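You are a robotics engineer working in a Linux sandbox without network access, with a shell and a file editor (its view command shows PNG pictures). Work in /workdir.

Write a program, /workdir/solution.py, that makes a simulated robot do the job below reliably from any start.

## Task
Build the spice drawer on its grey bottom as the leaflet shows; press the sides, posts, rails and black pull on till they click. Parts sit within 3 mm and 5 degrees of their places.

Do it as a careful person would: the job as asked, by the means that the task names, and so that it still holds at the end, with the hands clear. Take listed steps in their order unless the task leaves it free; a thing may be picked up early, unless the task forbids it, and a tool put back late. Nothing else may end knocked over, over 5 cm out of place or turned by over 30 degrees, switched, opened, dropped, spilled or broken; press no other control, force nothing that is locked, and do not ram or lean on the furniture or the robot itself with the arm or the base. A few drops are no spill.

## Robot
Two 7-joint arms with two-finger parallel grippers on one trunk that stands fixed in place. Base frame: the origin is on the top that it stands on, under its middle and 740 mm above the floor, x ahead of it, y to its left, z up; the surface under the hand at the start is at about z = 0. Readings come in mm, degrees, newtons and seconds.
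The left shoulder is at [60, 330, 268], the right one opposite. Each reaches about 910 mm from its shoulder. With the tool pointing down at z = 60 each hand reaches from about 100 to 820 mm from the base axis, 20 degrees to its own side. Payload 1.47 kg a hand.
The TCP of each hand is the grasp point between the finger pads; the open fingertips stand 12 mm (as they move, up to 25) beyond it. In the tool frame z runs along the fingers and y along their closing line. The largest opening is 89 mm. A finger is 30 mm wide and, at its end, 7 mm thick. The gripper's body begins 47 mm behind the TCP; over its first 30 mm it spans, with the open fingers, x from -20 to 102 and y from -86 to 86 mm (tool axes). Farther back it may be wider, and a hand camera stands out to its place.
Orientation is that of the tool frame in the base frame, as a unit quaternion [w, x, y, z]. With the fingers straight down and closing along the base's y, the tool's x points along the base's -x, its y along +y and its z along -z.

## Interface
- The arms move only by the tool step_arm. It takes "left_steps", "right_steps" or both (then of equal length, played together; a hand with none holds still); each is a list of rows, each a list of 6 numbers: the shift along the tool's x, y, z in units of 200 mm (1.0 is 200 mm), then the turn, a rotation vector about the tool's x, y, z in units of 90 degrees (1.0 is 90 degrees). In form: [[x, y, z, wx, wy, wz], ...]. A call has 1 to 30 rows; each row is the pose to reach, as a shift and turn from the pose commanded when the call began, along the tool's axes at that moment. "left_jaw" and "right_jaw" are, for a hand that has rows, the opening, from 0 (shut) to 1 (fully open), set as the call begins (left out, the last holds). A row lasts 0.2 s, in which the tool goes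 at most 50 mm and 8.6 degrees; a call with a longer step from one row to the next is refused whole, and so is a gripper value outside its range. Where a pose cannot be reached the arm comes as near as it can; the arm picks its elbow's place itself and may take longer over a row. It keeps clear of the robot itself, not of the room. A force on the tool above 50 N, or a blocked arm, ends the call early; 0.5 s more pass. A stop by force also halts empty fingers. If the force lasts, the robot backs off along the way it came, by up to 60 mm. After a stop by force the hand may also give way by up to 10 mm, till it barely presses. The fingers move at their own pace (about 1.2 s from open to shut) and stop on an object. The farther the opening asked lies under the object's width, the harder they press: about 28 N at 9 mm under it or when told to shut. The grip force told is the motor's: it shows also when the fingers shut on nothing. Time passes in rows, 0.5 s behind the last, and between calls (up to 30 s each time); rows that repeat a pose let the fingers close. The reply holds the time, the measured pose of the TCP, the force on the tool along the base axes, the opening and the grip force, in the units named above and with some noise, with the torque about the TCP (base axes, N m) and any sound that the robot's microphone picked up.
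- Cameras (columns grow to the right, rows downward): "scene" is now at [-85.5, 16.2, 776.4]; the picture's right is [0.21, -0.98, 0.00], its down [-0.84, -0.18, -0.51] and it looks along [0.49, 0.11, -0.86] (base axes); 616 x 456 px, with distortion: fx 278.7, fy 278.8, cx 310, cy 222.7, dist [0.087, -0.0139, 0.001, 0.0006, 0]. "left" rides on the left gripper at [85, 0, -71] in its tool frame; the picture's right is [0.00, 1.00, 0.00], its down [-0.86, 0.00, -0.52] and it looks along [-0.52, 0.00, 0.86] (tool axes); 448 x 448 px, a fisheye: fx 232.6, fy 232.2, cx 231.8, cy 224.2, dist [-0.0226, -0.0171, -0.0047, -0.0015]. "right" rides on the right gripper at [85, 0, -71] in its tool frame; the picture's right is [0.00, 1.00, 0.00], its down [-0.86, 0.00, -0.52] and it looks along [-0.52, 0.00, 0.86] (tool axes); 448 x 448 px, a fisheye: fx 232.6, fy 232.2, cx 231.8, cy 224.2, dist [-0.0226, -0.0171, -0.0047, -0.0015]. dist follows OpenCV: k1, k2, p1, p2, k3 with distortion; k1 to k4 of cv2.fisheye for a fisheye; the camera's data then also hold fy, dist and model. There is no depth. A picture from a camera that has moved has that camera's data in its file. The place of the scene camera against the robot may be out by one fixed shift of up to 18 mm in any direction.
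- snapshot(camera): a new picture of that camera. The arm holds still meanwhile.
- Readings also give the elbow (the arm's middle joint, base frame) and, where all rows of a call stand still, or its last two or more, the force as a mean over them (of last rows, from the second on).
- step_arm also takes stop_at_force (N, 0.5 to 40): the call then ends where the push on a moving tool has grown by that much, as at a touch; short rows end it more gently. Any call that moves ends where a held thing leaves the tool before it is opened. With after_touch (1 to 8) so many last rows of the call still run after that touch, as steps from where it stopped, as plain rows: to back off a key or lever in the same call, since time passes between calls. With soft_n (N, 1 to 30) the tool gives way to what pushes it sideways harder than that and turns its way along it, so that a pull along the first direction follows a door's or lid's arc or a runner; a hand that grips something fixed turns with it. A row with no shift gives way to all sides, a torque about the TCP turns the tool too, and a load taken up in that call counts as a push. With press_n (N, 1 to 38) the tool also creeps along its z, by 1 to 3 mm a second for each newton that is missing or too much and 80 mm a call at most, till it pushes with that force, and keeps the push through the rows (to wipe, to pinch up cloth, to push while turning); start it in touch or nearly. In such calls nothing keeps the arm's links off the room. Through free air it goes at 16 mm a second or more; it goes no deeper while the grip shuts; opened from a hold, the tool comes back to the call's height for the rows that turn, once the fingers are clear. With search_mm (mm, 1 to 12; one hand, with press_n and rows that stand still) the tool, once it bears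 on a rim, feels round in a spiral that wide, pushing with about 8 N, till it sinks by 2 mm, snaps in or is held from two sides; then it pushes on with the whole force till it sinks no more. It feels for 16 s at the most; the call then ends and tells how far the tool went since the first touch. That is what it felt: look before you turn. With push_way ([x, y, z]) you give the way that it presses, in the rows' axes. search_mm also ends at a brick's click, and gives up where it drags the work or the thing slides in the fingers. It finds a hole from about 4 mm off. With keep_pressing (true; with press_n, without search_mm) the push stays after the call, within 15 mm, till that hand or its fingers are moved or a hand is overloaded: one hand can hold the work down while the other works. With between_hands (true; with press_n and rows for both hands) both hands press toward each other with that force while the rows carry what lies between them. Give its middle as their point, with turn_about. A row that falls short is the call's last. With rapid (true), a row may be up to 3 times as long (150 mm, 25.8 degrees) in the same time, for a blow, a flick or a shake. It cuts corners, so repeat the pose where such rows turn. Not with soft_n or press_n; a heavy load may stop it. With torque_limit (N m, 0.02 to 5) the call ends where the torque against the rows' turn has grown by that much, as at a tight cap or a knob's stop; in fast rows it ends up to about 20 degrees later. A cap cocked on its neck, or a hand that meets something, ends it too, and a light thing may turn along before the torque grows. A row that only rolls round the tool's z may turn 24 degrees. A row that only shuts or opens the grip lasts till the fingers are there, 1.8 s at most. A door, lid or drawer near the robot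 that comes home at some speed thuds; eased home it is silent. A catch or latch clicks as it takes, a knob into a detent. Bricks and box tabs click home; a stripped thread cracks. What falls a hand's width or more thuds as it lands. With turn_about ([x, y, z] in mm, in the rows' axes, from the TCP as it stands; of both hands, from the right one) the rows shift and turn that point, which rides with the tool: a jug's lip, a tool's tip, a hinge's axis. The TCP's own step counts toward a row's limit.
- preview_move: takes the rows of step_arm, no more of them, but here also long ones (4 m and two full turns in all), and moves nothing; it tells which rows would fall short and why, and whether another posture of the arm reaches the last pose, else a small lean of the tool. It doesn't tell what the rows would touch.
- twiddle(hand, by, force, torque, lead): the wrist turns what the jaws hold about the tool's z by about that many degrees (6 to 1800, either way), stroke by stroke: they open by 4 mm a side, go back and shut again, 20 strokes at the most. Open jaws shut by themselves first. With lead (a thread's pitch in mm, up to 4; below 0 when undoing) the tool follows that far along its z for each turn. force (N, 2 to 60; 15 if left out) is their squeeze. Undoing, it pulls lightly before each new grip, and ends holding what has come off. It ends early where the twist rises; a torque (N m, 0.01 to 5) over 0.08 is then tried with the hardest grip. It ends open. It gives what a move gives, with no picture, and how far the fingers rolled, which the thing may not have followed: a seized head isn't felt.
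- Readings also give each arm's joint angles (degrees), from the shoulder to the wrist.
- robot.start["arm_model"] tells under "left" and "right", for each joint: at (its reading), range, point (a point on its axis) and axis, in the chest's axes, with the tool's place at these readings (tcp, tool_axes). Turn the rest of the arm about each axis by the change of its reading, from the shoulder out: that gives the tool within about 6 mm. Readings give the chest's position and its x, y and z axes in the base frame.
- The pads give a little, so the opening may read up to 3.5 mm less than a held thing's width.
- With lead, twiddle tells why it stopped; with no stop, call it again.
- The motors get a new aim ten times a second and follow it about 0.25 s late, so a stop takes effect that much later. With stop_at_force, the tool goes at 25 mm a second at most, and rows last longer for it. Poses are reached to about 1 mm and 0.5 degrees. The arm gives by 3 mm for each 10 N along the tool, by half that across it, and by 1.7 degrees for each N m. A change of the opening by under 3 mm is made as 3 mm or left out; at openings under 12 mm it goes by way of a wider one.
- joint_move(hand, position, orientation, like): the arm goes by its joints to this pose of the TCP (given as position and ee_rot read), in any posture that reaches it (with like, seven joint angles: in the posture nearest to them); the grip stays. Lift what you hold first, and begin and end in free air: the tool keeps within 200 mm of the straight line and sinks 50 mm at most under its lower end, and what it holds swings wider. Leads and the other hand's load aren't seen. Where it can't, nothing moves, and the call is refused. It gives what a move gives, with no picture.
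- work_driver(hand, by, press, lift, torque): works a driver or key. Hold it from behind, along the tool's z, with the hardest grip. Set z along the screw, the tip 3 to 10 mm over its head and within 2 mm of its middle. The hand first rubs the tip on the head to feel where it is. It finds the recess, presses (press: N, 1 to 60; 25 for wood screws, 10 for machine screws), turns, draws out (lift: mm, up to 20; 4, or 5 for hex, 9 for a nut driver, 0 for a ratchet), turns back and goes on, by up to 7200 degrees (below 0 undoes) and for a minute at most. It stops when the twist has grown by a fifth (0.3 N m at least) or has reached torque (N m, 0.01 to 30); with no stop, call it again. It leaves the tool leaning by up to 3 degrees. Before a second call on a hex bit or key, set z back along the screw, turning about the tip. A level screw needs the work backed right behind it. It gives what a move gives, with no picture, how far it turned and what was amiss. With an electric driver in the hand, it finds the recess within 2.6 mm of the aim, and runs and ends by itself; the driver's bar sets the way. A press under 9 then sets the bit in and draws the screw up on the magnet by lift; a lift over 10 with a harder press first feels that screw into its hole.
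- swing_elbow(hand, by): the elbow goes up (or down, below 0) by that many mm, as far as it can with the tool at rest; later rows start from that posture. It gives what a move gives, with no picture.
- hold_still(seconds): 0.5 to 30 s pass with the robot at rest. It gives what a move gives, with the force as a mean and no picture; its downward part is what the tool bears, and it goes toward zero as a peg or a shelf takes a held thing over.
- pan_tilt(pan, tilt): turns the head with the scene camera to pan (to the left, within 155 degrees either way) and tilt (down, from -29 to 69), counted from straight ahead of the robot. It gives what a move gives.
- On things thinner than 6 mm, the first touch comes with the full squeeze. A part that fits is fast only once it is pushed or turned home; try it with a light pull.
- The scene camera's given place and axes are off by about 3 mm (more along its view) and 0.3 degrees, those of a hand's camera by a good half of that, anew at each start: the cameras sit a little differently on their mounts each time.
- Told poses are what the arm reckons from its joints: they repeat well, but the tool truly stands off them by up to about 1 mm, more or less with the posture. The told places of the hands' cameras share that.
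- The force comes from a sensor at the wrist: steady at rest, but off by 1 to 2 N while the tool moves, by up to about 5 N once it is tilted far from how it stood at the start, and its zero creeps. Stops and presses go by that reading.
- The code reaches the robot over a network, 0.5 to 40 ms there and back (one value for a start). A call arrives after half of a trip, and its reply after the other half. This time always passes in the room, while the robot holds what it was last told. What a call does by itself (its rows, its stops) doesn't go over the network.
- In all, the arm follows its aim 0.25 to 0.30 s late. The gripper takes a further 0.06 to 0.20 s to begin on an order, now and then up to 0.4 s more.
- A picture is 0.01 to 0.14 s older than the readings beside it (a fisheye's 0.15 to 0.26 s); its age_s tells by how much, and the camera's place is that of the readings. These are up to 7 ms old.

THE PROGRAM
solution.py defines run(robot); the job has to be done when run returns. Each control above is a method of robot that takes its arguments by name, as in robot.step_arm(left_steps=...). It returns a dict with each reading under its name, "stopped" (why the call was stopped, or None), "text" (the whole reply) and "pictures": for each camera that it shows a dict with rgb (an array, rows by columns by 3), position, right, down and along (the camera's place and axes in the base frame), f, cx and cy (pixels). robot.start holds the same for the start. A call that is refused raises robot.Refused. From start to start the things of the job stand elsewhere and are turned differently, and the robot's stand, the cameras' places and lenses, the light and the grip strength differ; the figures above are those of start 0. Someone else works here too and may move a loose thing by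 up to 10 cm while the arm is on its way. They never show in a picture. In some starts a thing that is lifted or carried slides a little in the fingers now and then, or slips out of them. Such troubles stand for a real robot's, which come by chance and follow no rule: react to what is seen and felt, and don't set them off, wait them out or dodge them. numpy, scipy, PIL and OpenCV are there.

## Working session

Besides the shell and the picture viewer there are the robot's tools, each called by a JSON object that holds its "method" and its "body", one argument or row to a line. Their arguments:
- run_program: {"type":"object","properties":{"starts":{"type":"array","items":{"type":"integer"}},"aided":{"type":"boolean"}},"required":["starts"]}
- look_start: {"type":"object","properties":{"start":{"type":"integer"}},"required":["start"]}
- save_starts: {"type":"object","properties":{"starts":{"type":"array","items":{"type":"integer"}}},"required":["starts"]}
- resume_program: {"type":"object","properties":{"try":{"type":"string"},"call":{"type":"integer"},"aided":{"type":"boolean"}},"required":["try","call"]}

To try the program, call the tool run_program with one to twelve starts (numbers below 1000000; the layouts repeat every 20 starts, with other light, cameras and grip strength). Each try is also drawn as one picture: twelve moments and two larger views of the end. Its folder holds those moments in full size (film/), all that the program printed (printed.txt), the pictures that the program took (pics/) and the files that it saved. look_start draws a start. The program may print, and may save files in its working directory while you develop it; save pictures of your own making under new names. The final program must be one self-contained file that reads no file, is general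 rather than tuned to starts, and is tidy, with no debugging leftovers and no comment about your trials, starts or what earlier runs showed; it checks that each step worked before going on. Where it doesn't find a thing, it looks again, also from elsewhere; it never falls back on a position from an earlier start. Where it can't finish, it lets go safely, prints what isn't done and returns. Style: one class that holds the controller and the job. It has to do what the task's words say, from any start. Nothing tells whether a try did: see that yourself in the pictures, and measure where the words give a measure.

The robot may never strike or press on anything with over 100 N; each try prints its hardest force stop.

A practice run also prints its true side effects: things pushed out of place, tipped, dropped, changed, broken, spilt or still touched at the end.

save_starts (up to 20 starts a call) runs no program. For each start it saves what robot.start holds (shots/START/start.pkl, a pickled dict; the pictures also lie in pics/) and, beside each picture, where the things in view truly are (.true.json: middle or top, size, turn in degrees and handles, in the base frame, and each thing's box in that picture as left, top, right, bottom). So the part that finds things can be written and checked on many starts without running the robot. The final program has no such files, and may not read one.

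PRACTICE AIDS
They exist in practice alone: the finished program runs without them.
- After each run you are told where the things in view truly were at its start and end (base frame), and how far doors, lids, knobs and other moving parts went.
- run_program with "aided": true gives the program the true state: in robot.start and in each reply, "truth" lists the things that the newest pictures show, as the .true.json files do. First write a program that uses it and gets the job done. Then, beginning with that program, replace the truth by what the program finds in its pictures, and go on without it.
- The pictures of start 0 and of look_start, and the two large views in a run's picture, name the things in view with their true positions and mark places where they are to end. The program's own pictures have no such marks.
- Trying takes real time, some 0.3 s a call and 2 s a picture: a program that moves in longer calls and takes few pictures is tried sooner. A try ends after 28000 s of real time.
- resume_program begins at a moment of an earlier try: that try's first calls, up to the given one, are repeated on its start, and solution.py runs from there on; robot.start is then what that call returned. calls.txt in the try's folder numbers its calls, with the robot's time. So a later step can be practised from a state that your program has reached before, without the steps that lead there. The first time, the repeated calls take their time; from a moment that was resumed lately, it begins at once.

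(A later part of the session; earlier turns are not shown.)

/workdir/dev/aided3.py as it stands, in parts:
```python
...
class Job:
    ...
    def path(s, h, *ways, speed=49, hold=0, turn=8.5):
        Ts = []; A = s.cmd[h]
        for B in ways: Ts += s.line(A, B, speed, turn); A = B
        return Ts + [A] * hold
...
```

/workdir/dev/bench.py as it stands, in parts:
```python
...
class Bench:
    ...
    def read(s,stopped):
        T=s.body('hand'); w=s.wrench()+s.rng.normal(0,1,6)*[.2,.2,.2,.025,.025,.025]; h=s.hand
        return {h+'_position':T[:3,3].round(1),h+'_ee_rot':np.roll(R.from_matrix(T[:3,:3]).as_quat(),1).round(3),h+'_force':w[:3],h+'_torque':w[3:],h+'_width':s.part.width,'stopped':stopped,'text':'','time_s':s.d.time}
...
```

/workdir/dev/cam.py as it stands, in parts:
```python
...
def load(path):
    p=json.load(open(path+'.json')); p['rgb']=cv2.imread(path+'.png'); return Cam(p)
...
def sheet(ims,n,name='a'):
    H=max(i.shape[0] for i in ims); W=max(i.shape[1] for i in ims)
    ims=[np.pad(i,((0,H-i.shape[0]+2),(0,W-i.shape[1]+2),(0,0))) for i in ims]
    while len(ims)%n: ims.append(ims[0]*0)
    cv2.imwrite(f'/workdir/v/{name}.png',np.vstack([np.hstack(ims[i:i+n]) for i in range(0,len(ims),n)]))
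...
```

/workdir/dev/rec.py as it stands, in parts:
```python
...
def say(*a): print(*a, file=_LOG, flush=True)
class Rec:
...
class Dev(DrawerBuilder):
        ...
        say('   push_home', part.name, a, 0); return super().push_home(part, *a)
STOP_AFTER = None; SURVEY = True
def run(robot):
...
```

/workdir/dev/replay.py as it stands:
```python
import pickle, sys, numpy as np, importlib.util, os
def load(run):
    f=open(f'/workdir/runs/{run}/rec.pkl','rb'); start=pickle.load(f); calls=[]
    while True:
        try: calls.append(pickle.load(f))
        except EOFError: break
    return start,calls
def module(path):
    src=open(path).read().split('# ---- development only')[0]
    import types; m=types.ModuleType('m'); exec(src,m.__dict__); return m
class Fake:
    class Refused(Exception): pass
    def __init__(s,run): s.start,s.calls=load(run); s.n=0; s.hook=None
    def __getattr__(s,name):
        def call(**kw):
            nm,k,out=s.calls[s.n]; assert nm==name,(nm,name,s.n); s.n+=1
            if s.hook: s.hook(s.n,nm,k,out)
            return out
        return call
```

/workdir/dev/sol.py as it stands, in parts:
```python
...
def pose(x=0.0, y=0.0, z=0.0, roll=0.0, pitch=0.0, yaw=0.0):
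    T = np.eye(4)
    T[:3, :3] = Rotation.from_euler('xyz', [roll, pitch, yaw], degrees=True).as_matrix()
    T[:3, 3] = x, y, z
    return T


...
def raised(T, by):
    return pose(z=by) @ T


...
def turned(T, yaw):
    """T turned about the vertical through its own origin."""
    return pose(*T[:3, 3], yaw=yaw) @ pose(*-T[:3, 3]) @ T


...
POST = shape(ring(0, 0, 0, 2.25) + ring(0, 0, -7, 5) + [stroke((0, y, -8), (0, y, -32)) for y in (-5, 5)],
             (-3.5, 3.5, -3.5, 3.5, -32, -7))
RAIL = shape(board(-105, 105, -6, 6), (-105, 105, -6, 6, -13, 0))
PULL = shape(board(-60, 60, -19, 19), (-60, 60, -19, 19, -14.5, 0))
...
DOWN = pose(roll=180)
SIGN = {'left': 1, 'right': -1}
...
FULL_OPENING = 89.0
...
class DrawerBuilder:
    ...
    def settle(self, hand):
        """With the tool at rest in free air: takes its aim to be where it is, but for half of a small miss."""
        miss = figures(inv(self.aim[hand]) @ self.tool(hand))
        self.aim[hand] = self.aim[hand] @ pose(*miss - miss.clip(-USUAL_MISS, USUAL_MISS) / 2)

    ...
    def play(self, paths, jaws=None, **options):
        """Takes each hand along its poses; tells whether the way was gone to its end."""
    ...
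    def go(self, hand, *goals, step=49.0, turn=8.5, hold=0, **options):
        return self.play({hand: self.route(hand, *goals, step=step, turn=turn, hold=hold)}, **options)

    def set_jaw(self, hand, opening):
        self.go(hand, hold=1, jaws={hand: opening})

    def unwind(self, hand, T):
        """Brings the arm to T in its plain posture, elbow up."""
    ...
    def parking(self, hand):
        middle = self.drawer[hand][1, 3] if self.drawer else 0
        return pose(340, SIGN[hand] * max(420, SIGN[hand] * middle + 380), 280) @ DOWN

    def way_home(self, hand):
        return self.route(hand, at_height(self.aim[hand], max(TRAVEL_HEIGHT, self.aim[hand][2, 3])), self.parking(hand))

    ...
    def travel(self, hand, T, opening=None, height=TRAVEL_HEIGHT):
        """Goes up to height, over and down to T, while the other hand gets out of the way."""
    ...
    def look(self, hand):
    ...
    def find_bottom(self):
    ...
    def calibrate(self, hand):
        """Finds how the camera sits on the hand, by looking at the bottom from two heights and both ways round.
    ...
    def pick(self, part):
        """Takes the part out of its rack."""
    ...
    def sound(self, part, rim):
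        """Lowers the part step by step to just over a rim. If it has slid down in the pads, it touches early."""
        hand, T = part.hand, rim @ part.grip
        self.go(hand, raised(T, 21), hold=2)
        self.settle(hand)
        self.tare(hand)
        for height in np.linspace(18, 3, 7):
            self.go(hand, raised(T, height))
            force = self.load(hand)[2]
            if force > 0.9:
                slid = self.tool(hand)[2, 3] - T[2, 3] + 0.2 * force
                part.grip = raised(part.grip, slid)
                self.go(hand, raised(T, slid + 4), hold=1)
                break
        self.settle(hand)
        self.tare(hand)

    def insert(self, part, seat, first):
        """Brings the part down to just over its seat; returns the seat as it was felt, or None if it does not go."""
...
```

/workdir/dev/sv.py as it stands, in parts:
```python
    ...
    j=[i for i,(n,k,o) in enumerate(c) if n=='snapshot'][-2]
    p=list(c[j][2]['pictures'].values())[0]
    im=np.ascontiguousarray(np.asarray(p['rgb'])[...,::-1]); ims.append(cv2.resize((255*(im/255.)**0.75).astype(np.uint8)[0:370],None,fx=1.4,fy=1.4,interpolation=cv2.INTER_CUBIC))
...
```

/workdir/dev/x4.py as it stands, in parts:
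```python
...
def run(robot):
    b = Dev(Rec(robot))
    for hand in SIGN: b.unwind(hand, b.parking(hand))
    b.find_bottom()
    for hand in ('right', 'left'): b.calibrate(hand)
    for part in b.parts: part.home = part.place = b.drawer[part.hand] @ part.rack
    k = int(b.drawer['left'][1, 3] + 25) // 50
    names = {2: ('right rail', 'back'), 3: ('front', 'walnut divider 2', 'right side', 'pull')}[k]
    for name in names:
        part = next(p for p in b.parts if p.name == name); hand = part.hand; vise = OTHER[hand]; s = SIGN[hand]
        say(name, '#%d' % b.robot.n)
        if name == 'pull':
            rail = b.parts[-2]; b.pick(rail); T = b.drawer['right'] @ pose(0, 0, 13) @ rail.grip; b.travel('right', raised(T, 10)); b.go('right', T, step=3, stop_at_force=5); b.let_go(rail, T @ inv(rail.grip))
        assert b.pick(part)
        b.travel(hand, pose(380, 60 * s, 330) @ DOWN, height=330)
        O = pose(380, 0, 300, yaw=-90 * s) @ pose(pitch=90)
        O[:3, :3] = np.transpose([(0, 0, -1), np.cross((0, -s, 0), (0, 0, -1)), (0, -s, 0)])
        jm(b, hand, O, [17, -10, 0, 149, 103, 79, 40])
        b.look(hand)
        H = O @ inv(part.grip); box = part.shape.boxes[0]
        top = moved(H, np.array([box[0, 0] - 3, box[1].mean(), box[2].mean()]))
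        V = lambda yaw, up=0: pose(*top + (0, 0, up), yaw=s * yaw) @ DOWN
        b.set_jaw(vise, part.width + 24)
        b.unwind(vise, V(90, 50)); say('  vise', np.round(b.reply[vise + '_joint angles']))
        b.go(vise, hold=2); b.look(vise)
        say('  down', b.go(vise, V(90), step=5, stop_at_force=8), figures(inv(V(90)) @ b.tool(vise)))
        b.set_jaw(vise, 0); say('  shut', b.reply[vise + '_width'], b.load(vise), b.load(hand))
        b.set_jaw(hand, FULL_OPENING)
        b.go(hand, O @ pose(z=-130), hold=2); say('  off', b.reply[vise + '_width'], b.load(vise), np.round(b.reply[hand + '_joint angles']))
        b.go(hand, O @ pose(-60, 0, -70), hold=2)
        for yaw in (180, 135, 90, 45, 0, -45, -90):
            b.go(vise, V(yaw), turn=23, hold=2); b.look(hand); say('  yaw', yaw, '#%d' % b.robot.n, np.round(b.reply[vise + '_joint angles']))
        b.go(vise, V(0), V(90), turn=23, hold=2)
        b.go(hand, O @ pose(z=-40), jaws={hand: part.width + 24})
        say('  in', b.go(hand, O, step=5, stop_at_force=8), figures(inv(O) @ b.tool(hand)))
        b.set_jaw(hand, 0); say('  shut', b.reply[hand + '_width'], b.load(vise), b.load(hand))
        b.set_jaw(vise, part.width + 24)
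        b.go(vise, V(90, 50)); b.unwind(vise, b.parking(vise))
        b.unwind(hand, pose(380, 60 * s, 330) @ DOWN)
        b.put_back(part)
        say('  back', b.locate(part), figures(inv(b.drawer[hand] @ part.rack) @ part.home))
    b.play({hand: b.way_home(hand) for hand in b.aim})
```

```bash
cd /workdir; python - <<'E'
s=open('/workdir/dev/sol.py').read()
s=s.replace("""        self.go(hand, raised(T, 21), hold=2)
        self.settle(hand)
""","""        self.go(hand, raised(T, 21))
        self.go(hand, hold=1)
        self.settle(hand)
""")
open('/workdir/dev/sol.py','w').write(s)
s=open('/workdir/dev/x4.py').read()
s=s.replace("3: ('front', 'walnut divider 2', 'right side', 'pull')","3: ('pull',)")
s=s.replace("""            rail = b.parts[-2]; b.pick(rail); T = b.drawer['right'] @ pose(0, 0, 13) @ rail.grip;""","""          for rail, at in ((b.parts[2], pose(0, 60, 56)), (b.parts[-2], pose(0, -40, 13))):
            b.pick(rail); T = b.drawer['right'] @ at @ rail.grip;""")
s=s.replace("b.go(hand, O @ pose(-60, 0, -70), hold=2)","b.go(hand, O @ pose(-75, 0, -50), hold=2)")
s=s.replace("        b.go(vise, V(0), V(90), turn=23, hold=2)\n","        b.go(hand, O @ pose(110, 0, -20, pitch=-50), hold=2); b.look(hand); say('under #%d' % b.robot.n); b.go(hand, O @ pose(-60, 0, -70))\n        b.go(vise, V(0), V(90), turn=23, hold=2)\n")
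open('/workdir/dev/x4.py','w').write(s)
E
cat dev/sol.py dev/rec.py dev/x4.py > solution.py
```

```text
(no output)
```

{"method": "run_program", "body": {
  "starts": [2]
}}

```text
start 2: the program ran to its end; ended at 168 s after 110 calls; force stops 0; side effects: none; picture: runs/030_start2/film.png
truly, at the start (base frame, mm): drawer back middle [305.0, -182.0, 43.0], turned 0.0 degrees; oak drawer front middle [305.0, 599.0, 71.0], turned 180.0 degrees; oak divider middle [305.0, 402.0, 38.0], turned 0.0 degrees; oak divider middle [305.0, 442.0, 38.0], turned 0.0 degrees; oak divider middle [305.0, 482.0, 38.0], turned 0.0 degrees; walnut divider middle [305.0, -62.0, 38.0], turned 0.0 degrees; walnut divider middle [305.0, -102.0, 38.0], turned 0.0 degrees; walnut divider middle [305.0, -142.0, 38.0], turned 0.0 degrees; left drawer side middle [305.0, 360.0, 50.0], turned -90.0 degrees; right drawer side middle [305.0, -20.0, 50.0], turned -90.0 degrees; rail post middle [395.0, 535.0, 39.0], turned -90.0 degrees; rail post middle [440.0, 535.0, 39.0], turned -90.0 degrees; rail post middle [355.0, -235.0, 39.0], turned -90.0 degrees; rail post middle [410.0, -235.0, 39.0], turned -90.0 degrees; gallery rail middle [255.0, 533.0, 34.0], turned -90.0 degrees; gallery rail middle [255.0, -282.0, 34.0], turned -90.0 degrees
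truly, at the end (base frame, mm): drawer back middle [324.0, 230.0, 59.0], turned 0.0 degrees; oak drawer front middle [305.0, 599.0, 71.0], turned 180.0 degrees; oak divider middle [305.0, 402.0, 38.0], turned 0.0 degrees; oak divider middle [305.0, 442.0, 38.0], turned 0.0 degrees; oak divider middle [305.0, 482.0, 38.0], turned 0.0 degrees; walnut divider middle [305.0, -62.0, 38.0], turned 0.0 degrees; walnut divider middle [305.0, -102.0, 38.0], turned 0.0 degrees; walnut divider middle [305.0, -142.0, 38.0], turned 0.0 degrees; left drawer side middle [305.0, 360.0, 50.0], turned -90.0 degrees; right drawer side middle [305.0, -20.0, 50.0], turned -90.0 degrees; rail post middle [395.0, 535.0, 39.0], turned -90.0 degrees; rail post middle [440.0, 535.0, 39.0], turned -90.0 degrees; rail post middle [355.0, -235.0, 39.0], turned -84.0 degrees; rail post middle [410.0, -235.0, 39.0], turned -82.0 degrees; gallery rail middle [255.0, 533.0, 34.0], turned -90.0 degrees; gallery rail middle [323.0, 129.0, 38.0], turned -90.0 degrees
```

```bash
cd /workdir; grep -v "mount" runs/030_start2/dev.txt | cut -c1-150 | tail -32; N=$(grep -o "\(yaw.*\|under\) #[0-9]*" runs/030_start2/dev.txt | sed 's/.*#//' | tr '\n' ' '); python - $N <<'E'
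import sys; sys.path.insert(0,'/workdir/dev')
from replay import *
import cam,cv2
s,c=load('030_start2'); ims=[]
for n in map(int,sys.argv[1:]):
    p=list(c[n-1][2]['pictures'].values())[0]; im=np.ascontiguousarray(np.asarray(p['rgb'])[...,::-1])[70:330,150:310]
    im=cv2.resize((255*(im/255.)**0.55).astype(np.uint8),None,fx=2.3,fy=2.3,interpolation=cv2.INTER_CUBIC); cv2.putText(im,str(n),(5,20),0,.7,(0,255,255),2); ims.append(im)
cam.sheet(ims,4,'a')
E
```

```text
   straightened [-17. -37.  -0. 141.  -0.  76. -17.]
   fit locate [ 1.94 -0.15 -0.28  0.    0.    0.11] 0.86 46
      STOP stopped in row 2 (right hand): the force on the tool changed by as much as was asked; the commanded pose now lies on the row's line, as far
   straightened [-18. -36.  -0. 140.   0.  76. -18.]
   fit locate [ 1.2   0.18 -0.28  0.    0.    0.19] 0.80 32
  jm right 96.7 [ 16. -10.   1. 149. 103.  79.  40.] [ 0.2 -0.2  0.2  0.   0.   0. ]
  vise [ 43.  -4.   1.  92.   0.  93. -46.]
  down True [ 0.14  0.1   0.19  0.08 -0.08 -0.08]
  shut 37.6 [ 0.3   0.42  0.03 -0.03 -0.03  0.01] [-0.18  0.17 -0.69  0.04  0.03 -0.03]
  off 37.6 [ 0.02  0.4  -0.1  -0.05 -0.01  0.  ] [  4. -12. -13. 151.  81.  94.  41.]
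  yaw 180 #65 [  45.   -6.   -1.  102.   -0.   84. -136.]
  yaw 135 #67 [ 42.  -6.   1. 102.   0.  84. -91.]
  yaw 90 #69 [ 40.  -6.   4. 102.   0.  84. -46.]
  yaw 45 #71 [ 37.  -6.   6. 102.   1.  84.  -2.]
  yaw 0 #73 [ 34.  -6.   9. 102.   1.  84.  43.]
  yaw -45 #75 [ 32.  -6.  11. 102.   1.  84.  88.]
  yaw -90 #77 [ 29.  -6.  14. 102.   2.  84. 133.]
      STOP stopped in row 7 (right hand): the arm was blocked (hand on something outside); the commanded pose is now the measured one
under #79
  in True [ 1.7  -0.2   0.   -0.11  0.34  0.46]
  shut 38.0 [ 1.16  0.38 -0.03  0.06 -0.09  0.05] [-0.9  -0.8   0.32  0.03 -0.03  0.04]
   SET DOWN #88
     #98 insert err [ 0.15  0.35  1.    0.13 -0.43  0.14] [-0.1  1.2  2.8]
     #99 insert err [-0.5   0.15 -0.36  0.    0.02 -0.08] [ 0.1 -0.2 -0.4]
   SLID by touch 4.6 #99
     #101 press [ 0.1  0.2 -1.5] [-0.2 -0.8  2.5]
     #102 press [-1.8 -0.6 -5.6] [0.1 0.  0.2]
     #103 press [-0.7 -0.3 -7.3] [0.1 0.1 0.2]
     #104 press [-0.3 -0.1 -9.8] [-0.3  0.2  0.3]
      STOP stopped in row 3 (right hand): the force on the tool changed by as much as was asked; the commanded pose now lies on the row's line, as far
   fit locate [ 5.25  0.1  -0.38  0.    0.    0.12] 0.85 32
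  back True [ 6.44  0.3  -0.66  0.    0.    0.31]
```

View /workdir/v/a.png

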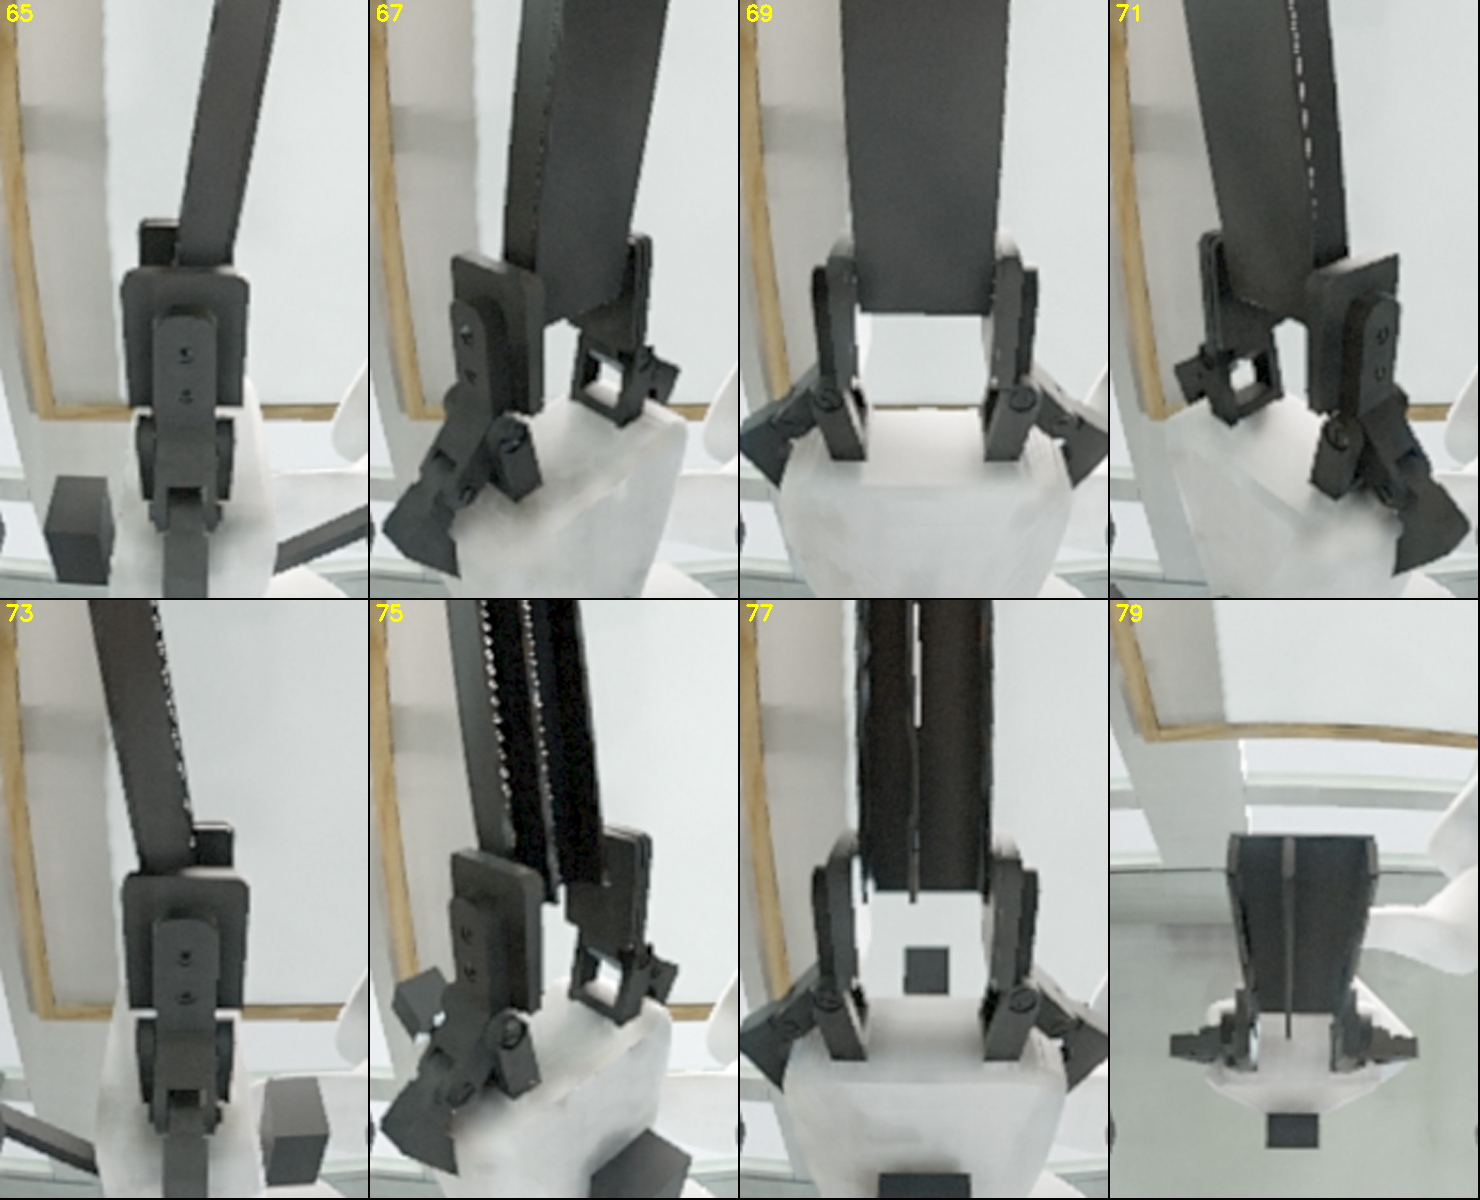

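```bash
cd /workdir; cat > dev/x5.py <<'E'
def run(robot):
    b = Dev(Rec(robot))
    for hand in SIGN: b.unwind(hand, b.parking(hand))
    b.find_bottom()
    for hand in ('right', 'left'): b.calibrate(hand)
    for part in b.parts: part.home = part.place = b.drawer[part.hand] @ part.rack
    rng = np.random.default_rng(int(np.asarray(robot.start['pictures']['scene']['rgb']).sum()))
    c = lambda *a: a[rng.integers(len(a))]
    names = [c('post 3', 'post 4'), c('post 1', 'post 2'), c('left side', 'front', 'oak divider 1'), c('right side', 'back', 'walnut divider 1', 'back'), c('left rail', 'oak divider 3'), 'right rail']
    if 'back' in names: names[-1] = 'pull'
    out = open('cases.pkl', 'wb')
    for name in names:
        part = next(p for p in b.parts if p.name == name); hand = part.hand
        say(name, '#%d' % b.robot.n)
        try:
            if not b.pick(part): say('  no pick'); continue
            T = part.home @ part.grip; u = rng.uniform
            small = part.shape in (POST, RAIL, PULL)
            T = raised(T, u(60, 100) if small else u(65, 100))
            b.go(hand, T)
            T = pose(u(-25, 25), u(-25, 25) - SIGN[hand] * (45 * (name == 'front' or small) + 80 * (name == 'back')), 0) @ T @ pose(roll=u(-25, 25), pitch=u(-6, 6), yaw=u(-25, 25))
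            b.go(hand, T); b.set_jaw(hand, FULL_OPENING); b.held = None
            C = pose(max(300, T[0, 3]), T[1, 3], 200) @ DOWN
            b.travel(hand, C, 0); views = []
            for yaw in (-105, -35, 35, 105):
                b.go(hand, turned(C, yaw), turn=23, hold=2); v = b.look(hand); v.truth = b.robot.truth; views.append(v)
            b.go(hand, C, turn=23)
            for v in views: v.image = v.image.astype(np.float16)
            pickle.dump(dict(name=name, centre=C, views=[v.__dict__ for v in views], drawer=b.drawer[hand], places={p.name: p.place for p in b.parts}), out); out.flush()
            part.place = raised(part.place, -500)
        except RuntimeError as e: say('  err', e)
    b.play({hand: b.way_home(hand) for hand in b.aim})
E
cat dev/sol.py dev/rec.py dev/x5.py | sed 's/SURVEY = True/SURVEY = False/' > solution.py; sed -i 's/SURVEY = True/SURVEY = False/' dev/rec.py
```

```text
(no output)
```

{"method": "run_program", "body": {
  "starts": [100,102,104,111,112,113,117,121,128,125],
  "aided": true
}}

```text
start 100: the program crashed; ended at 94 s after 66 calls; force stops 0; side effects: spice side left is still touched; picture: runs/031_start100/film.png
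truly, at the start (base frame, mm): drawer back middle [355.0, -232.0, 43.0], turned 0.0 degrees; oak drawer front middle [355.0, 549.0, 71.0], turned 180.0 degrees; oak divider middle [355.0, 352.0, 38.0], turned 0.0 degrees; oak divider middle [355.0, 392.0, 38.0], turned 0.0 degrees; oak divider middle [355.0, 432.0, 38.0], turned 0.0 degrees; walnut divider middle [355.0, -112.0, 38.0], turned 0.0 degrees; walnut divider middle [355.0, -152.0, 38.0], turned 0.0 degrees; walnut divider middle [355.0, -192.0, 38.0], turned 0.0 degrees; left drawer side middle [355.0, 310.0, 50.0], turned -90.0 degrees; right drawer side middle [355.0, -70.0, 50.0], turned -90.0 degrees; rail post middle [445.0, 485.0, 39.0], turned -90.0 degrees; rail post middle [490.0, 485.0, 39.0], turned -90.0 degrees; rail post middle [405.0, -285.0, 39.0], turned -90.0 degrees; rail post middle [460.0, -285.0, 39.0], turned -90.0 degrees; gallery rail middle [305.0, 483.0, 34.0], turned -90.0 degrees; gallery rail middle [305.0, -332.0, 34.0], turned -90.0 degrees
truly, at the end (base frame, mm): drawer back middle [355.0, -232.0, 43.0], turned 0.0 degrees; oak drawer front middle [355.0, 549.0, 71.0], turned -180.0 degrees; oak divider middle [355.0, 352.0, 38.0], turned 0.0 degrees; oak divider middle [355.0, 392.0, 38.0], turned 0.0 degrees; oak divider middle [355.0, 432.0, 38.0], turned 0.0 degrees; walnut divider middle [355.0, -112.0, 38.0], turned 0.0 degrees; walnut divider middle [355.0, -152.0, 38.0], turned 0.0 degrees; walnut divider middle [355.0, -192.0, 38.0], turned 0.0 degrees; left drawer side middle [355.0, 310.0, 66.0], turned -90.0 degrees; right drawer side middle [355.0, -70.0, 50.0], turned -90.0 degrees; rail post middle [490.0, 485.0, 39.0], turned -90.0 degrees; rail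 post middle [404.0, -251.0, 20.0], turned 117.0 degrees; rail post middle [460.0, -285.0, 39.0], turned -90.0 degrees; gallery rail middle [305.0, 483.0, 34.0], turned -90.0 degrees; gallery rail middle [305.0, -332.0, 34.0], turned -90.0 degrees; edge pull middle [285.0, -283.0, 32.0], turned 0.0 degrees
Traceback (most recent call last):
  File "solution.py", line 924, in run
    small = part.shape in (POST, RAIL, PULL)
            ^^^^^^^^^^^^^^^^^^^^^^^^^^^^^^^^
ValueError: operands could not be broadcast together with shapes (22,7,3) (78,7,3)

start 102: the program crashed; ended at 105 s after 74 calls; force stops 0; side effects: spice back is still touched; picture: runs/031_start102/film.png
truly, at the start (base frame, mm): drawer back middle [305.0, -182.0, 43.0], turned 0.0 degrees; oak drawer front middle [305.0, 599.0, 71.0], turned 180.0 degrees; oak divider middle [305.0, 402.0, 38.0], turned 0.0 degrees; oak divider middle [305.0, 442.0, 38.0], turned 0.0 degrees; oak divider middle [305.0, 482.0, 38.0], turned 0.0 degrees; walnut divider middle [305.0, -62.0, 38.0], turned 0.0 degrees; walnut divider middle [305.0, -102.0, 38.0], turned 0.0 degrees; walnut divider middle [305.0, -142.0, 38.0], turned 0.0 degrees; left drawer side middle [305.0, 360.0, 50.0], turned -90.0 degrees; right drawer side middle [305.0, -20.0, 50.0], turned -90.0 degrees; rail post middle [395.0, 535.0, 39.0], turned -90.0 degrees; rail post middle [440.0, 535.0, 39.0], turned -90.0 degrees; rail post middle [355.0, -235.0, 39.0], turned -90.0 degrees; rail post middle [410.0, -235.0, 39.0], turned -90.0 degrees; gallery rail middle [255.0, 533.0, 34.0], turned -90.0 degrees; gallery rail middle [255.0, -282.0, 34.0], turned -90.0 degrees
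truly, at the end (base frame, mm): drawer back middle [305.0, -182.0, 59.0], turned 0.0 degrees; oak drawer front middle [305.0, 598.0, 71.0], turned -180.0 degrees; oak divider middle [305.0, 402.0, 38.0], turned 0.0 degrees; oak divider middle [305.0, 442.0, 38.0], turned 0.0 degrees; oak divider middle [305.0, 482.0, 38.0], turned 0.0 degrees; walnut divider middle [305.0, -62.0, 38.0], turned 0.0 degrees; walnut divider middle [305.0, -102.0, 38.0], turned 0.0 degrees; walnut divider middle [305.0, -141.0, 38.0], turned 0.0 degrees; left drawer side middle [305.0, 360.0, 50.0], turned -90.0 degrees; right drawer side middle [305.0, -20.0, 50.0], turned -90.0 degrees; rail post middle [355.0, 518.0, 20.0], turned -2.0 degrees; rail post middle [440.0, 535.0, 39.0], turned -90.0 degrees; rail post middle [356.0, -165.0, 20.0], turned 74.0 degrees; rail post middle [410.0, -235.0, 39.0], turned -90.0 degrees; gallery rail middle [255.0, 533.0, 34.0], turned -90.0 degrees; gallery rail middle [255.0, -282.0, 34.0], turned -90.0 degrees
Traceback (most recent call last):
  File "solution.py", line 924, in run
    small = part.shape in (POST, RAIL, PULL)
            ^^^^^^^^^^^^^^^^^^^^^^^^^^^^^^^^
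ValueError: operands could not be broadcast together with shapes (22,7,3) (86,7,3)

start 104: the program crashed; ended at 91 s after 67 calls; force stops 0; side effects: spice front is still touched; picture: runs/031_start104/film.png
truly, at the start (base frame, mm): drawer back middle [355.0, -332.0, 43.0], turned 0.0 degrees; oak drawer front middle [355.0, 449.0, 71.0], turned 180.0 degrees; oak divider middle [355.0, 252.0, 38.0], turned 0.0 degrees; oak divider middle [355.0, 292.0, 38.0], turned 0.0 degrees; oak divider middle [355.0, 332.0, 38.0], turned 0.0 degrees; walnut divider middle [355.0, -212.0, 38.0], turned 0.0 degrees; walnut divider middle [355.0, -252.0, 38.0], turned 0.0 degrees; walnut divider middle [355.0, -292.0, 38.0], turned 0.0 degrees; left drawer side middle [355.0, 210.0, 50.0], turned -90.0 degrees; right drawer side middle [355.0, -170.0, 50.0], turned -90.0 degrees; rail post middle [445.0, 385.0, 39.0], turned -90.0 degrees; rail post middle [490.0, 385.0, 39.0], turned -90.0 degrees; rail post middle [405.0, -385.0, 39.0], turned -90.0 degrees; rail post middle [460.0, -385.0, 39.0], turned -90.0 degrees; gallery rail middle [305.0, 383.0, 34.0], turned -90.0 degrees; gallery rail middle [305.0, -432.0, 34.0], turned -90.0 degrees
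truly, at the end (base frame, mm): drawer back middle [355.0, -332.0, 43.0], turned 0.0 degrees; oak drawer front middle [355.0, 448.0, 86.0], turned -180.0 degrees; oak divider middle [355.0, 252.0, 38.0], turned 0.0 degrees; oak divider middle [355.0, 291.0, 38.0], turned 0.0 degrees; oak divider middle [355.0, 332.0, 38.0], turned 0.0 degrees; walnut divider middle [355.0, -212.0, 38.0], turned 0.0 degrees; walnut divider middle [355.0, -252.0, 38.0], turned 0.0 degrees; walnut divider middle [355.0, -292.0, 38.0], turned 0.0 degrees; left drawer side middle [355.0, 210.0, 50.0], turned -90.0 degrees; right drawer side middle [355.0, -170.0, 50.0], turned -90.0 degrees; rail post middle [445.0, 385.0, 39.0], turned -90.0 degrees; rail post middle [473.0, 301.0, 35.0], turned -88.0 degrees; rail post middle [424.0, -359.0, 20.0], turned 124.0 degrees; rail post middle [460.0, -385.0, 39.0], turned -90.0 degrees; gallery rail middle [305.0, 383.0, 34.0], turned -90.0 degrees; gallery rail middle [305.0, -432.0, 34.0], turned -90.0 degrees
Traceback (most recent call last):
  File "solution.py", line 924, in run
    small = part.shape in (POST, RAIL, PULL)
            ^^^^^^^^^^^^^^^^^^^^^^^^^^^^^^^^
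ValueError: operands could not be broadcast together with shapes (22,7,3) (152,7,3)

start 111: the program crashed; ended at 99 s after 73 calls; force stops 0; side effects: spice back is still touched; picture: runs/031_start111/film.png
truly, at the start (base frame, mm): drawer back middle [355.0, -282.0, 43.0], turned 0.0 degrees; oak drawer front middle [355.0, 499.0, 71.0], turned -180.0 degrees; oak divider middle [355.0, 302.0, 38.0], turned 0.0 degrees; oak divider middle [355.0, 342.0, 38.0], turned 0.0 degrees; oak divider middle [355.0, 382.0, 38.0], turned 0.0 degrees; walnut divider middle [355.0, -162.0, 38.0], turned 0.0 degrees; walnut divider middle [355.0, -202.0, 38.0], turned 0.0 degrees; walnut divider middle [355.0, -242.0, 38.0], turned 0.0 degrees; left drawer side middle [355.0, 260.0, 50.0], turned -90.0 degrees; right drawer side middle [355.0, -120.0, 50.0], turned -90.0 degrees; rail post middle [445.0, 435.0, 39.0], turned -90.0 degrees; rail post middle [490.0, 435.0, 39.0], turned -90.0 degrees; rail post middle [405.0, -335.0, 39.0], turned -90.0 degrees; rail post middle [460.0, -335.0, 39.0], turned -90.0 degrees; gallery rail middle [305.0, 433.0, 34.0], turned -90.0 degrees; gallery rail middle [305.0, -382.0, 34.0], turned -90.0 degrees
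truly, at the end (base frame, mm): drawer back middle [354.0, -282.0, 59.0], turned 0.0 degrees; oak drawer front middle [355.0, 499.0, 71.0], turned -180.0 degrees; oak divider middle [355.0, 302.0, 38.0], turned 0.0 degrees; oak divider middle [355.0, 342.0, 38.0], turned 0.0 degrees; oak divider middle [355.0, 382.0, 38.0], turned 0.0 degrees; walnut divider middle [355.0, -162.0, 38.0], turned 0.0 degrees; walnut divider middle [355.0, -202.0, 38.0], turned 0.0 degrees; walnut divider middle [355.0, -242.0, 38.0], turned 0.0 degrees; left drawer side middle [355.0, 260.0, 50.0], turned -90.0 degrees; right drawer side middle [355.0, -120.0, 50.0], turned -90.0 degrees; rail post middle [445.0, 435.0, 39.0], turned -90.0 degrees; rail post middle [467.0, 424.0, 20.0], turned -90.0 degrees; rail post middle [405.0, -335.0, 39.0], turned -90.0 degrees; rail post middle [467.0, -294.0, 27.0], turned -98.0 degrees; gallery rail middle [305.0, 433.0, 34.0], turned -90.0 degrees; gallery rail middle [305.0, -382.0, 34.0], turned -90.0 degrees
Traceback (most recent call last):
  File "solution.py", line 924, in run
    small = part.shape in (POST, RAIL, PULL)
            ^^^^^^^^^^^^^^^^^^^^^^^^^^^^^^^^
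ValueError: operands could not be broadcast together with shapes (22,7,3) (86,7,3)

start 112: the program crashed; ended at 94 s after 66 calls; force stops 0; side effects: spice front is still touched; picture: runs/031_start112/film.png
truly, at the start (base frame, mm): drawer back middle [305.0, -132.0, 43.0], turned 0.0 degrees; oak drawer front middle [305.0, 649.0, 71.0], turned 180.0 degrees; oak divider middle [305.0, 452.0, 38.0], turned 0.0 degrees; oak divider middle [305.0, 492.0, 38.0], turned 0.0 degrees; oak divider middle [305.0, 532.0, 38.0], turned 0.0 degrees; walnut divider middle [305.0, -12.0, 38.0], turned 0.0 degrees; walnut divider middle [305.0, -52.0, 38.0], turned 0.0 degrees; walnut divider middle [305.0, -92.0, 38.0], turned 0.0 degrees; left drawer side middle [305.0, 410.0, 50.0], turned -90.0 degrees; right drawer side middle [305.0, 30.0, 50.0], turned -90.0 degrees; rail post middle [395.0, 585.0, 39.0], turned -90.0 degrees; rail post middle [440.0, 585.0, 39.0], turned -90.0 degrees; rail post middle [355.0, -185.0, 39.0], turned -90.0 degrees; rail post middle [410.0, -185.0, 39.0], turned -90.0 degrees; gallery rail middle [255.0, 583.0, 34.0], turned -90.0 degrees; gallery rail middle [255.0, -232.0, 34.0], turned -90.0 degrees
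truly, at the end (base frame, mm): drawer back middle [305.0, -132.0, 43.0], turned 0.0 degrees; oak drawer front middle [305.0, 649.0, 86.0], turned -180.0 degrees; oak divider middle [305.0, 452.0, 38.0], turned 0.0 degrees; oak divider middle [305.0, 492.0, 38.0], turned 0.0 degrees; oak divider middle [305.0, 532.0, 38.0], turned 0.0 degrees; walnut divider middle [305.0, -12.0, 38.0], turned 0.0 degrees; walnut divider middle [305.0, -52.0, 38.0], turned 0.0 degrees; walnut divider middle [305.0, -91.0, 38.0], turned 0.0 degrees; left drawer side middle [305.0, 410.0, 50.0], turned -90.0 degrees; right drawer side middle [305.0, 30.0, 50.0], turned -90.0 degrees; rail post middle [395.0, 585.0, 39.0], turned -90.0 degrees; rail post middle [426.0, 518.0, 20.0], turned -180.0 degrees; rail post middle [372.0, -116.0, 34.0], turned -39.0 degrees; rail post middle [410.0, -185.0, 39.0], turned -90.0 degrees; gallery rail middle [255.0, 583.0, 34.0], turned -90.0 degrees; gallery rail middle [255.0, -232.0, 34.0], turned -90.0 degrees
Traceback (most recent call last):
  File "solution.py", line 924, in run
    small = part.shape in (POST, RAIL, PULL)
            ^^^^^^^^^^^^^^^^^^^^^^^^^^^^^^^^
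ValueError: operands could not be broadcast together with shapes (22,7,3) (152,7,3)

start 113: the program crashed; ended at 98 s after 68 calls; force stops 0; side effects: spice front is still touched; picture: runs/031_start113/film.png
truly, at the start (base frame, mm): drawer back middle [305.0, -332.0, 43.0], turned 0.0 degrees; oak drawer front middle [305.0, 449.0, 71.0], turned -180.0 degrees; oak divider middle [305.0, 252.0, 38.0], turned 0.0 degrees; oak divider middle [305.0, 292.0, 38.0], turned 0.0 degrees; oak divider middle [305.0, 332.0, 38.0], turned 0.0 degrees; walnut divider middle [305.0, -212.0, 38.0], turned 0.0 degrees; walnut divider middle [305.0, -252.0, 38.0], turned 0.0 degrees; walnut divider middle [305.0, -292.0, 38.0], turned 0.0 degrees; left drawer side middle [305.0, 210.0, 50.0], turned -90.0 degrees; right drawer side middle [305.0, -170.0, 50.0], turned -90.0 degrees; rail post middle [395.0, 385.0, 39.0], turned -90.0 degrees; rail post middle [440.0, 385.0, 39.0], turned -90.0 degrees; rail post middle [355.0, -385.0, 39.0], turned -90.0 degrees; rail post middle [410.0, -385.0, 39.0], turned -90.0 degrees; gallery rail middle [255.0, 383.0, 34.0], turned -90.0 degrees; gallery rail middle [255.0, -432.0, 34.0], turned -90.0 degrees
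truly, at the end (base frame, mm): drawer back middle [305.0, -332.0, 43.0], turned 0.0 degrees; oak drawer front middle [305.0, 449.0, 87.0], turned 180.0 degrees; oak divider middle [305.0, 252.0, 38.0], turned 0.0 degrees; oak divider middle [305.0, 292.0, 38.0], turned 0.0 degrees; oak divider middle [305.0, 332.0, 38.0], turned 0.0 degrees; walnut divider middle [305.0, -212.0, 38.0], turned 0.0 degrees; walnut divider middle [305.0, -252.0, 38.0], turned 0.0 degrees; walnut divider middle [305.0, -292.0, 38.0], turned 0.0 degrees; left drawer side middle [305.0, 210.0, 50.0], turned -90.0 degrees; right drawer side middle [305.0, -170.0, 50.0], turned -90.0 degrees; rail post middle [385.0, 360.0, 24.0], turned -44.0 degrees; rail post middle [440.0, 385.0, 39.0], turned -90.0 degrees; rail post middle [355.0, -385.0, 39.0], turned -90.0 degrees; rail post middle [420.0, -348.0, 24.0], turned -101.0 degrees; gallery rail middle [255.0, 383.0, 34.0], turned -90.0 degrees; gallery rail middle [255.0, -432.0, 34.0], turned -90.0 degrees
Traceback (most recent call last):
  File "solution.py", line 924, in run
    small = part.shape in (POST, RAIL, PULL)
            ^^^^^^^^^^^^^^^^^^^^^^^^^^^^^^^^
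ValueError: operands could not be broadcast together with shapes (22,7,3) (152,7,3)

start 117: the program crashed; ended at 94 s after 70 calls; force stops 0; side effects: spice side left is still touched; picture: runs/031_start117/film.png
truly, at the start (base frame, mm): drawer back middle [305.0, -282.0, 43.0], turned 0.0 degrees; oak drawer front middle [305.0, 499.0, 71.0], turned -180.0 degrees; oak divider middle [305.0, 302.0, 38.0], turned 0.0 degrees; oak divider middle [305.0, 342.0, 38.0], turned 0.0 degrees; oak divider middle [305.0, 382.0, 38.0], turned 0.0 degrees; walnut divider middle [305.0, -162.0, 38.0], turned 0.0 degrees; walnut divider middle [305.0, -202.0, 38.0], turned 0.0 degrees; walnut divider middle [305.0, -242.0, 38.0], turned 0.0 degrees; left drawer side middle [305.0, 260.0, 50.0], turned -90.0 degrees; right drawer side middle [305.0, -120.0, 50.0], turned -90.0 degrees; rail post middle [395.0, 435.0, 39.0], turned -90.0 degrees; rail post middle [440.0, 435.0, 39.0], turned -90.0 degrees; rail post middle [355.0, -335.0, 39.0], turned -90.0 degrees; rail post middle [410.0, -335.0, 39.0], turned -90.0 degrees; gallery rail middle [255.0, 433.0, 34.0], turned -90.0 degrees; gallery rail middle [255.0, -382.0, 34.0], turned -90.0 degrees
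truly, at the end (base frame, mm): drawer back middle [305.0, -282.0, 43.0], turned 0.0 degrees; oak drawer front middle [305.0, 499.0, 71.0], turned -180.0 degrees; oak divider middle [305.0, 302.0, 38.0], turned 0.0 degrees; oak divider middle [305.0, 342.0, 38.0], turned 0.0 degrees; oak divider middle [305.0, 382.0, 38.0], turned 0.0 degrees; walnut divider middle [305.0, -162.0, 38.0], turned 0.0 degrees; walnut divider middle [305.0, -202.0, 38.0], turned 0.0 degrees; walnut divider middle [305.0, -242.0, 38.0], turned 0.0 degrees; left drawer side middle [305.0, 261.0, 67.0], turned -90.0 degrees; right drawer side middle [305.0, -120.0, 50.0], turned -90.0 degrees; rail post middle [395.0, 435.0, 39.0], turned -90.0 degrees; rail post middle [412.0, 417.0, 26.0], turned -106.0 degrees; rail post middle [342.0, -315.0, 20.0], turned -42.0 degrees; rail post middle [410.0, -335.0, 39.0], turned -90.0 degrees; gallery rail middle [255.0, 433.0, 34.0], turned -90.0 degrees; gallery rail middle [255.0, -382.0, 34.0], turned -90.0 degrees
Traceback (most recent call last):
  File "solution.py", line 924, in run
    small = part.shape in (POST, RAIL, PULL)
            ^^^^^^^^^^^^^^^^^^^^^^^^^^^^^^^^
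ValueError: operands could not be broadcast together with shapes (22,7,3) (78,7,3)

start 121: the program crashed; ended at 120 s after 88 calls; force stops 0; side effects: spice rail2 is still touched; picture: runs/031_start121/film.png
truly, at the start (base frame, mm): drawer back middle [355.0, -232.0, 43.0], turned 0.0 degrees; oak drawer front middle [355.0, 549.0, 71.0], turned 180.0 degrees; oak divider middle [355.0, 352.0, 38.0], turned 0.0 degrees; oak divider middle [355.0, 392.0, 38.0], turned 0.0 degrees; oak divider middle [355.0, 432.0, 38.0], turned 0.0 degrees; walnut divider middle [355.0, -112.0, 38.0], turned 0.0 degrees; walnut divider middle [355.0, -152.0, 38.0], turned 0.0 degrees; walnut divider middle [355.0, -192.0, 38.0], turned 0.0 degrees; left drawer side middle [355.0, 310.0, 50.0], turned -90.0 degrees; right drawer side middle [355.0, -70.0, 50.0], turned -90.0 degrees; rail post middle [445.0, 485.0, 39.0], turned -90.0 degrees; rail post middle [490.0, 485.0, 39.0], turned -90.0 degrees; rail post middle [405.0, -285.0, 39.0], turned -90.0 degrees; rail post middle [460.0, -285.0, 39.0], turned -90.0 degrees; gallery rail middle [305.0, 483.0, 34.0], turned -90.0 degrees; gallery rail middle [305.0, -332.0, 34.0], turned -90.0 degrees
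truly, at the end (base frame, mm): drawer back middle [355.0, -232.0, 43.0], turned 0.0 degrees; oak drawer front middle [355.0, 549.0, 71.0], turned -180.0 degrees; oak divider middle [355.0, 352.0, 38.0], turned 0.0 degrees; oak divider middle [355.0, 392.0, 38.0], turned 0.0 degrees; oak divider middle [355.0, 432.0, 38.0], turned 0.0 degrees; walnut divider middle [355.0, -112.0, 38.0], turned 0.0 degrees; walnut divider middle [355.0, -152.0, 38.0], turned 0.0 degrees; walnut divider middle [355.0, -192.0, 38.0], turned 0.0 degrees; left drawer side middle [355.0, 310.0, 50.0], turned -90.0 degrees; right drawer side middle [355.0, -70.0, 50.0], turned -90.0 degrees; rail post middle [445.0, 485.0, 39.0], turned -90.0 degrees; rail post middle [495.0, 434.0, 20.0], turned -151.0 degrees; rail post middle [405.0, -285.0, 39.0], turned -90.0 degrees; rail post middle [487.0, -220.0, 20.0], turned 10.0 degrees; gallery rail middle [305.0, 483.0, 34.0], turned -90.0 degrees; gallery rail middle [305.0, -333.0, 50.0], turned -90.0 degrees
Traceback (most recent call last):
  File "solution.py", line 924, in run
    small = part.shape in (POST, RAIL, PULL)
            ^^^^^^^^^^^^^^^^^^^^^^^^^^^^^^^^
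ValueError: operands could not be broadcast together with shapes (22,7,3) (46,7,3)

start 128: the program crashed; ended at 118 s after 80 calls; force stops 0; side effects: spice long3 is still touched; picture: runs/031_start128/film.png
truly, at the start (base frame, mm): drawer back middle [305.0, -182.0, 43.0], turned 0.0 degrees; oak drawer front middle [305.0, 599.0, 71.0], turned 180.0 degrees; oak divider middle [305.0, 402.0, 38.0], turned 0.0 degrees; oak divider middle [305.0, 442.0, 38.0], turned 0.0 degrees; oak divider middle [305.0, 482.0, 38.0], turned 0.0 degrees; walnut divider middle [305.0, -62.0, 38.0], turned 0.0 degrees; walnut divider middle [305.0, -102.0, 38.0], turned 0.0 degrees; walnut divider middle [305.0, -142.0, 38.0], turned 0.0 degrees; left drawer side middle [305.0, 360.0, 50.0], turned -90.0 degrees; right drawer side middle [305.0, -20.0, 50.0], turned -90.0 degrees; rail post middle [395.0, 535.0, 39.0], turned -90.0 degrees; rail post middle [440.0, 535.0, 39.0], turned -90.0 degrees; rail post middle [355.0, -235.0, 39.0], turned -90.0 degrees; rail post middle [410.0, -235.0, 39.0], turned -90.0 degrees; gallery rail middle [255.0, 533.0, 34.0], turned -90.0 degrees; gallery rail middle [255.0, -282.0, 34.0], turned -90.0 degrees
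truly, at the end (base frame, mm): drawer back middle [305.0, -182.0, 43.0], turned 0.0 degrees; oak drawer front middle [305.0, 599.0, 71.0], turned -180.0 degrees; oak divider middle [305.0, 402.0, 38.0], turned 0.0 degrees; oak divider middle [305.0, 442.0, 38.0], turned 0.0 degrees; oak divider middle [305.0, 482.0, 54.0], turned 0.0 degrees; walnut divider middle [305.0, -62.0, 38.0], turned 0.0 degrees; walnut divider middle [305.0, -102.0, 38.0], turned 0.0 degrees; walnut divider middle [305.0, -142.0, 38.0], turned 0.0 degrees; left drawer side middle [305.0, 360.0, 50.0], turned -90.0 degrees; right drawer side middle [305.0, -20.0, 50.0], turned -90.0 degrees; rail post middle [396.0, 508.0, 27.0], turned -31.0 degrees; rail post middle [440.0, 535.0, 39.0], turned -90.0 degrees; rail post middle [365.0, -166.0, 20.0], turned 100.0 degrees; rail post middle [410.0, -235.0, 39.0], turned -90.0 degrees; gallery rail middle [255.0, 533.0, 34.0], turned -90.0 degrees; gallery rail middle [255.0, -282.0, 34.0], turned -90.0 degrees
Traceback (most recent call last):
  File "solution.py", line 924, in run
    small = part.shape in (POST, RAIL, PULL)
            ^^^^^^^^^^^^^^^^^^^^^^^^^^^^^^^^
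ValueError: operands could not be broadcast together with shapes (22,7,3) (52,7,3)

start 125: the program crashed; ended at 97 s after 66 calls; force stops 0; side effects: spice front is still touched; picture: runs/031_start125/film.png
truly, at the start (base frame, mm): drawer back middle [355.0, -232.0, 43.0], turned 0.0 degrees; oak drawer front middle [355.0, 549.0, 71.0], turned -180.0 degrees; oak divider middle [355.0, 352.0, 38.0], turned 0.0 degrees; oak divider middle [355.0, 392.0, 38.0], turned 0.0 degrees; oak divider middle [355.0, 432.0, 38.0], turned 0.0 degrees; walnut divider middle [355.0, -112.0, 38.0], turned 0.0 degrees; walnut divider middle [355.0, -152.0, 38.0], turned 0.0 degrees; walnut divider middle [355.0, -192.0, 38.0], turned 0.0 degrees; left drawer side middle [355.0, 310.0, 50.0], turned -90.0 degrees; right drawer side middle [355.0, -70.0, 50.0], turned -90.0 degrees; rail post middle [445.0, 485.0, 39.0], turned -90.0 degrees; rail post middle [490.0, 485.0, 39.0], turned -90.0 degrees; rail post middle [405.0, -285.0, 39.0], turned -90.0 degrees; rail post middle [460.0, -285.0, 39.0], turned -90.0 degrees; gallery rail middle [305.0, 483.0, 34.0], turned -90.0 degrees; gallery rail middle [305.0, -332.0, 34.0], turned -90.0 degrees
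truly, at the end (base frame, mm): drawer back middle [355.0, -232.0, 43.0], turned 0.0 degrees; oak drawer front middle [355.0, 549.0, 87.0], turned -180.0 degrees; oak divider middle [355.0, 352.0, 38.0], turned 0.0 degrees; oak divider middle [354.0, 392.0, 38.0], turned 0.0 degrees; oak divider middle [355.0, 432.0, 38.0], turned 0.0 degrees; walnut divider middle [355.0, -112.0, 38.0], turned 0.0 degrees; walnut divider middle [355.0, -152.0, 38.0], turned 0.0 degrees; walnut divider middle [355.0, -192.0, 38.0], turned 0.0 degrees; left drawer side middle [355.0, 310.0, 50.0], turned -90.0 degrees; right drawer side middle [355.0, -70.0, 50.0], turned -90.0 degrees; rail post middle [490.0, 485.0, 39.0], turned -90.0 degrees; rail post middle [418.0, -217.0, 35.0], turned -109.0 degrees; rail post middle [460.0, -285.0, 39.0], turned -90.0 degrees; gallery rail middle [305.0, 483.0, 34.0], turned -90.0 degrees; gallery rail middle [305.0, -332.0, 34.0], turned -90.0 degrees; edge pull middle [285.0, -283.0, 32.0], turned 0.0 degrees
Traceback (most recent call last):
  File "solution.py", line 924, in run
    small = part.shape in (POST, RAIL, PULL)
            ^^^^^^^^^^^^^^^^^^^^^^^^^^^^^^^^
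ValueError: operands could not be broadcast together with shapes (22,7,3) (152,7,3)
```

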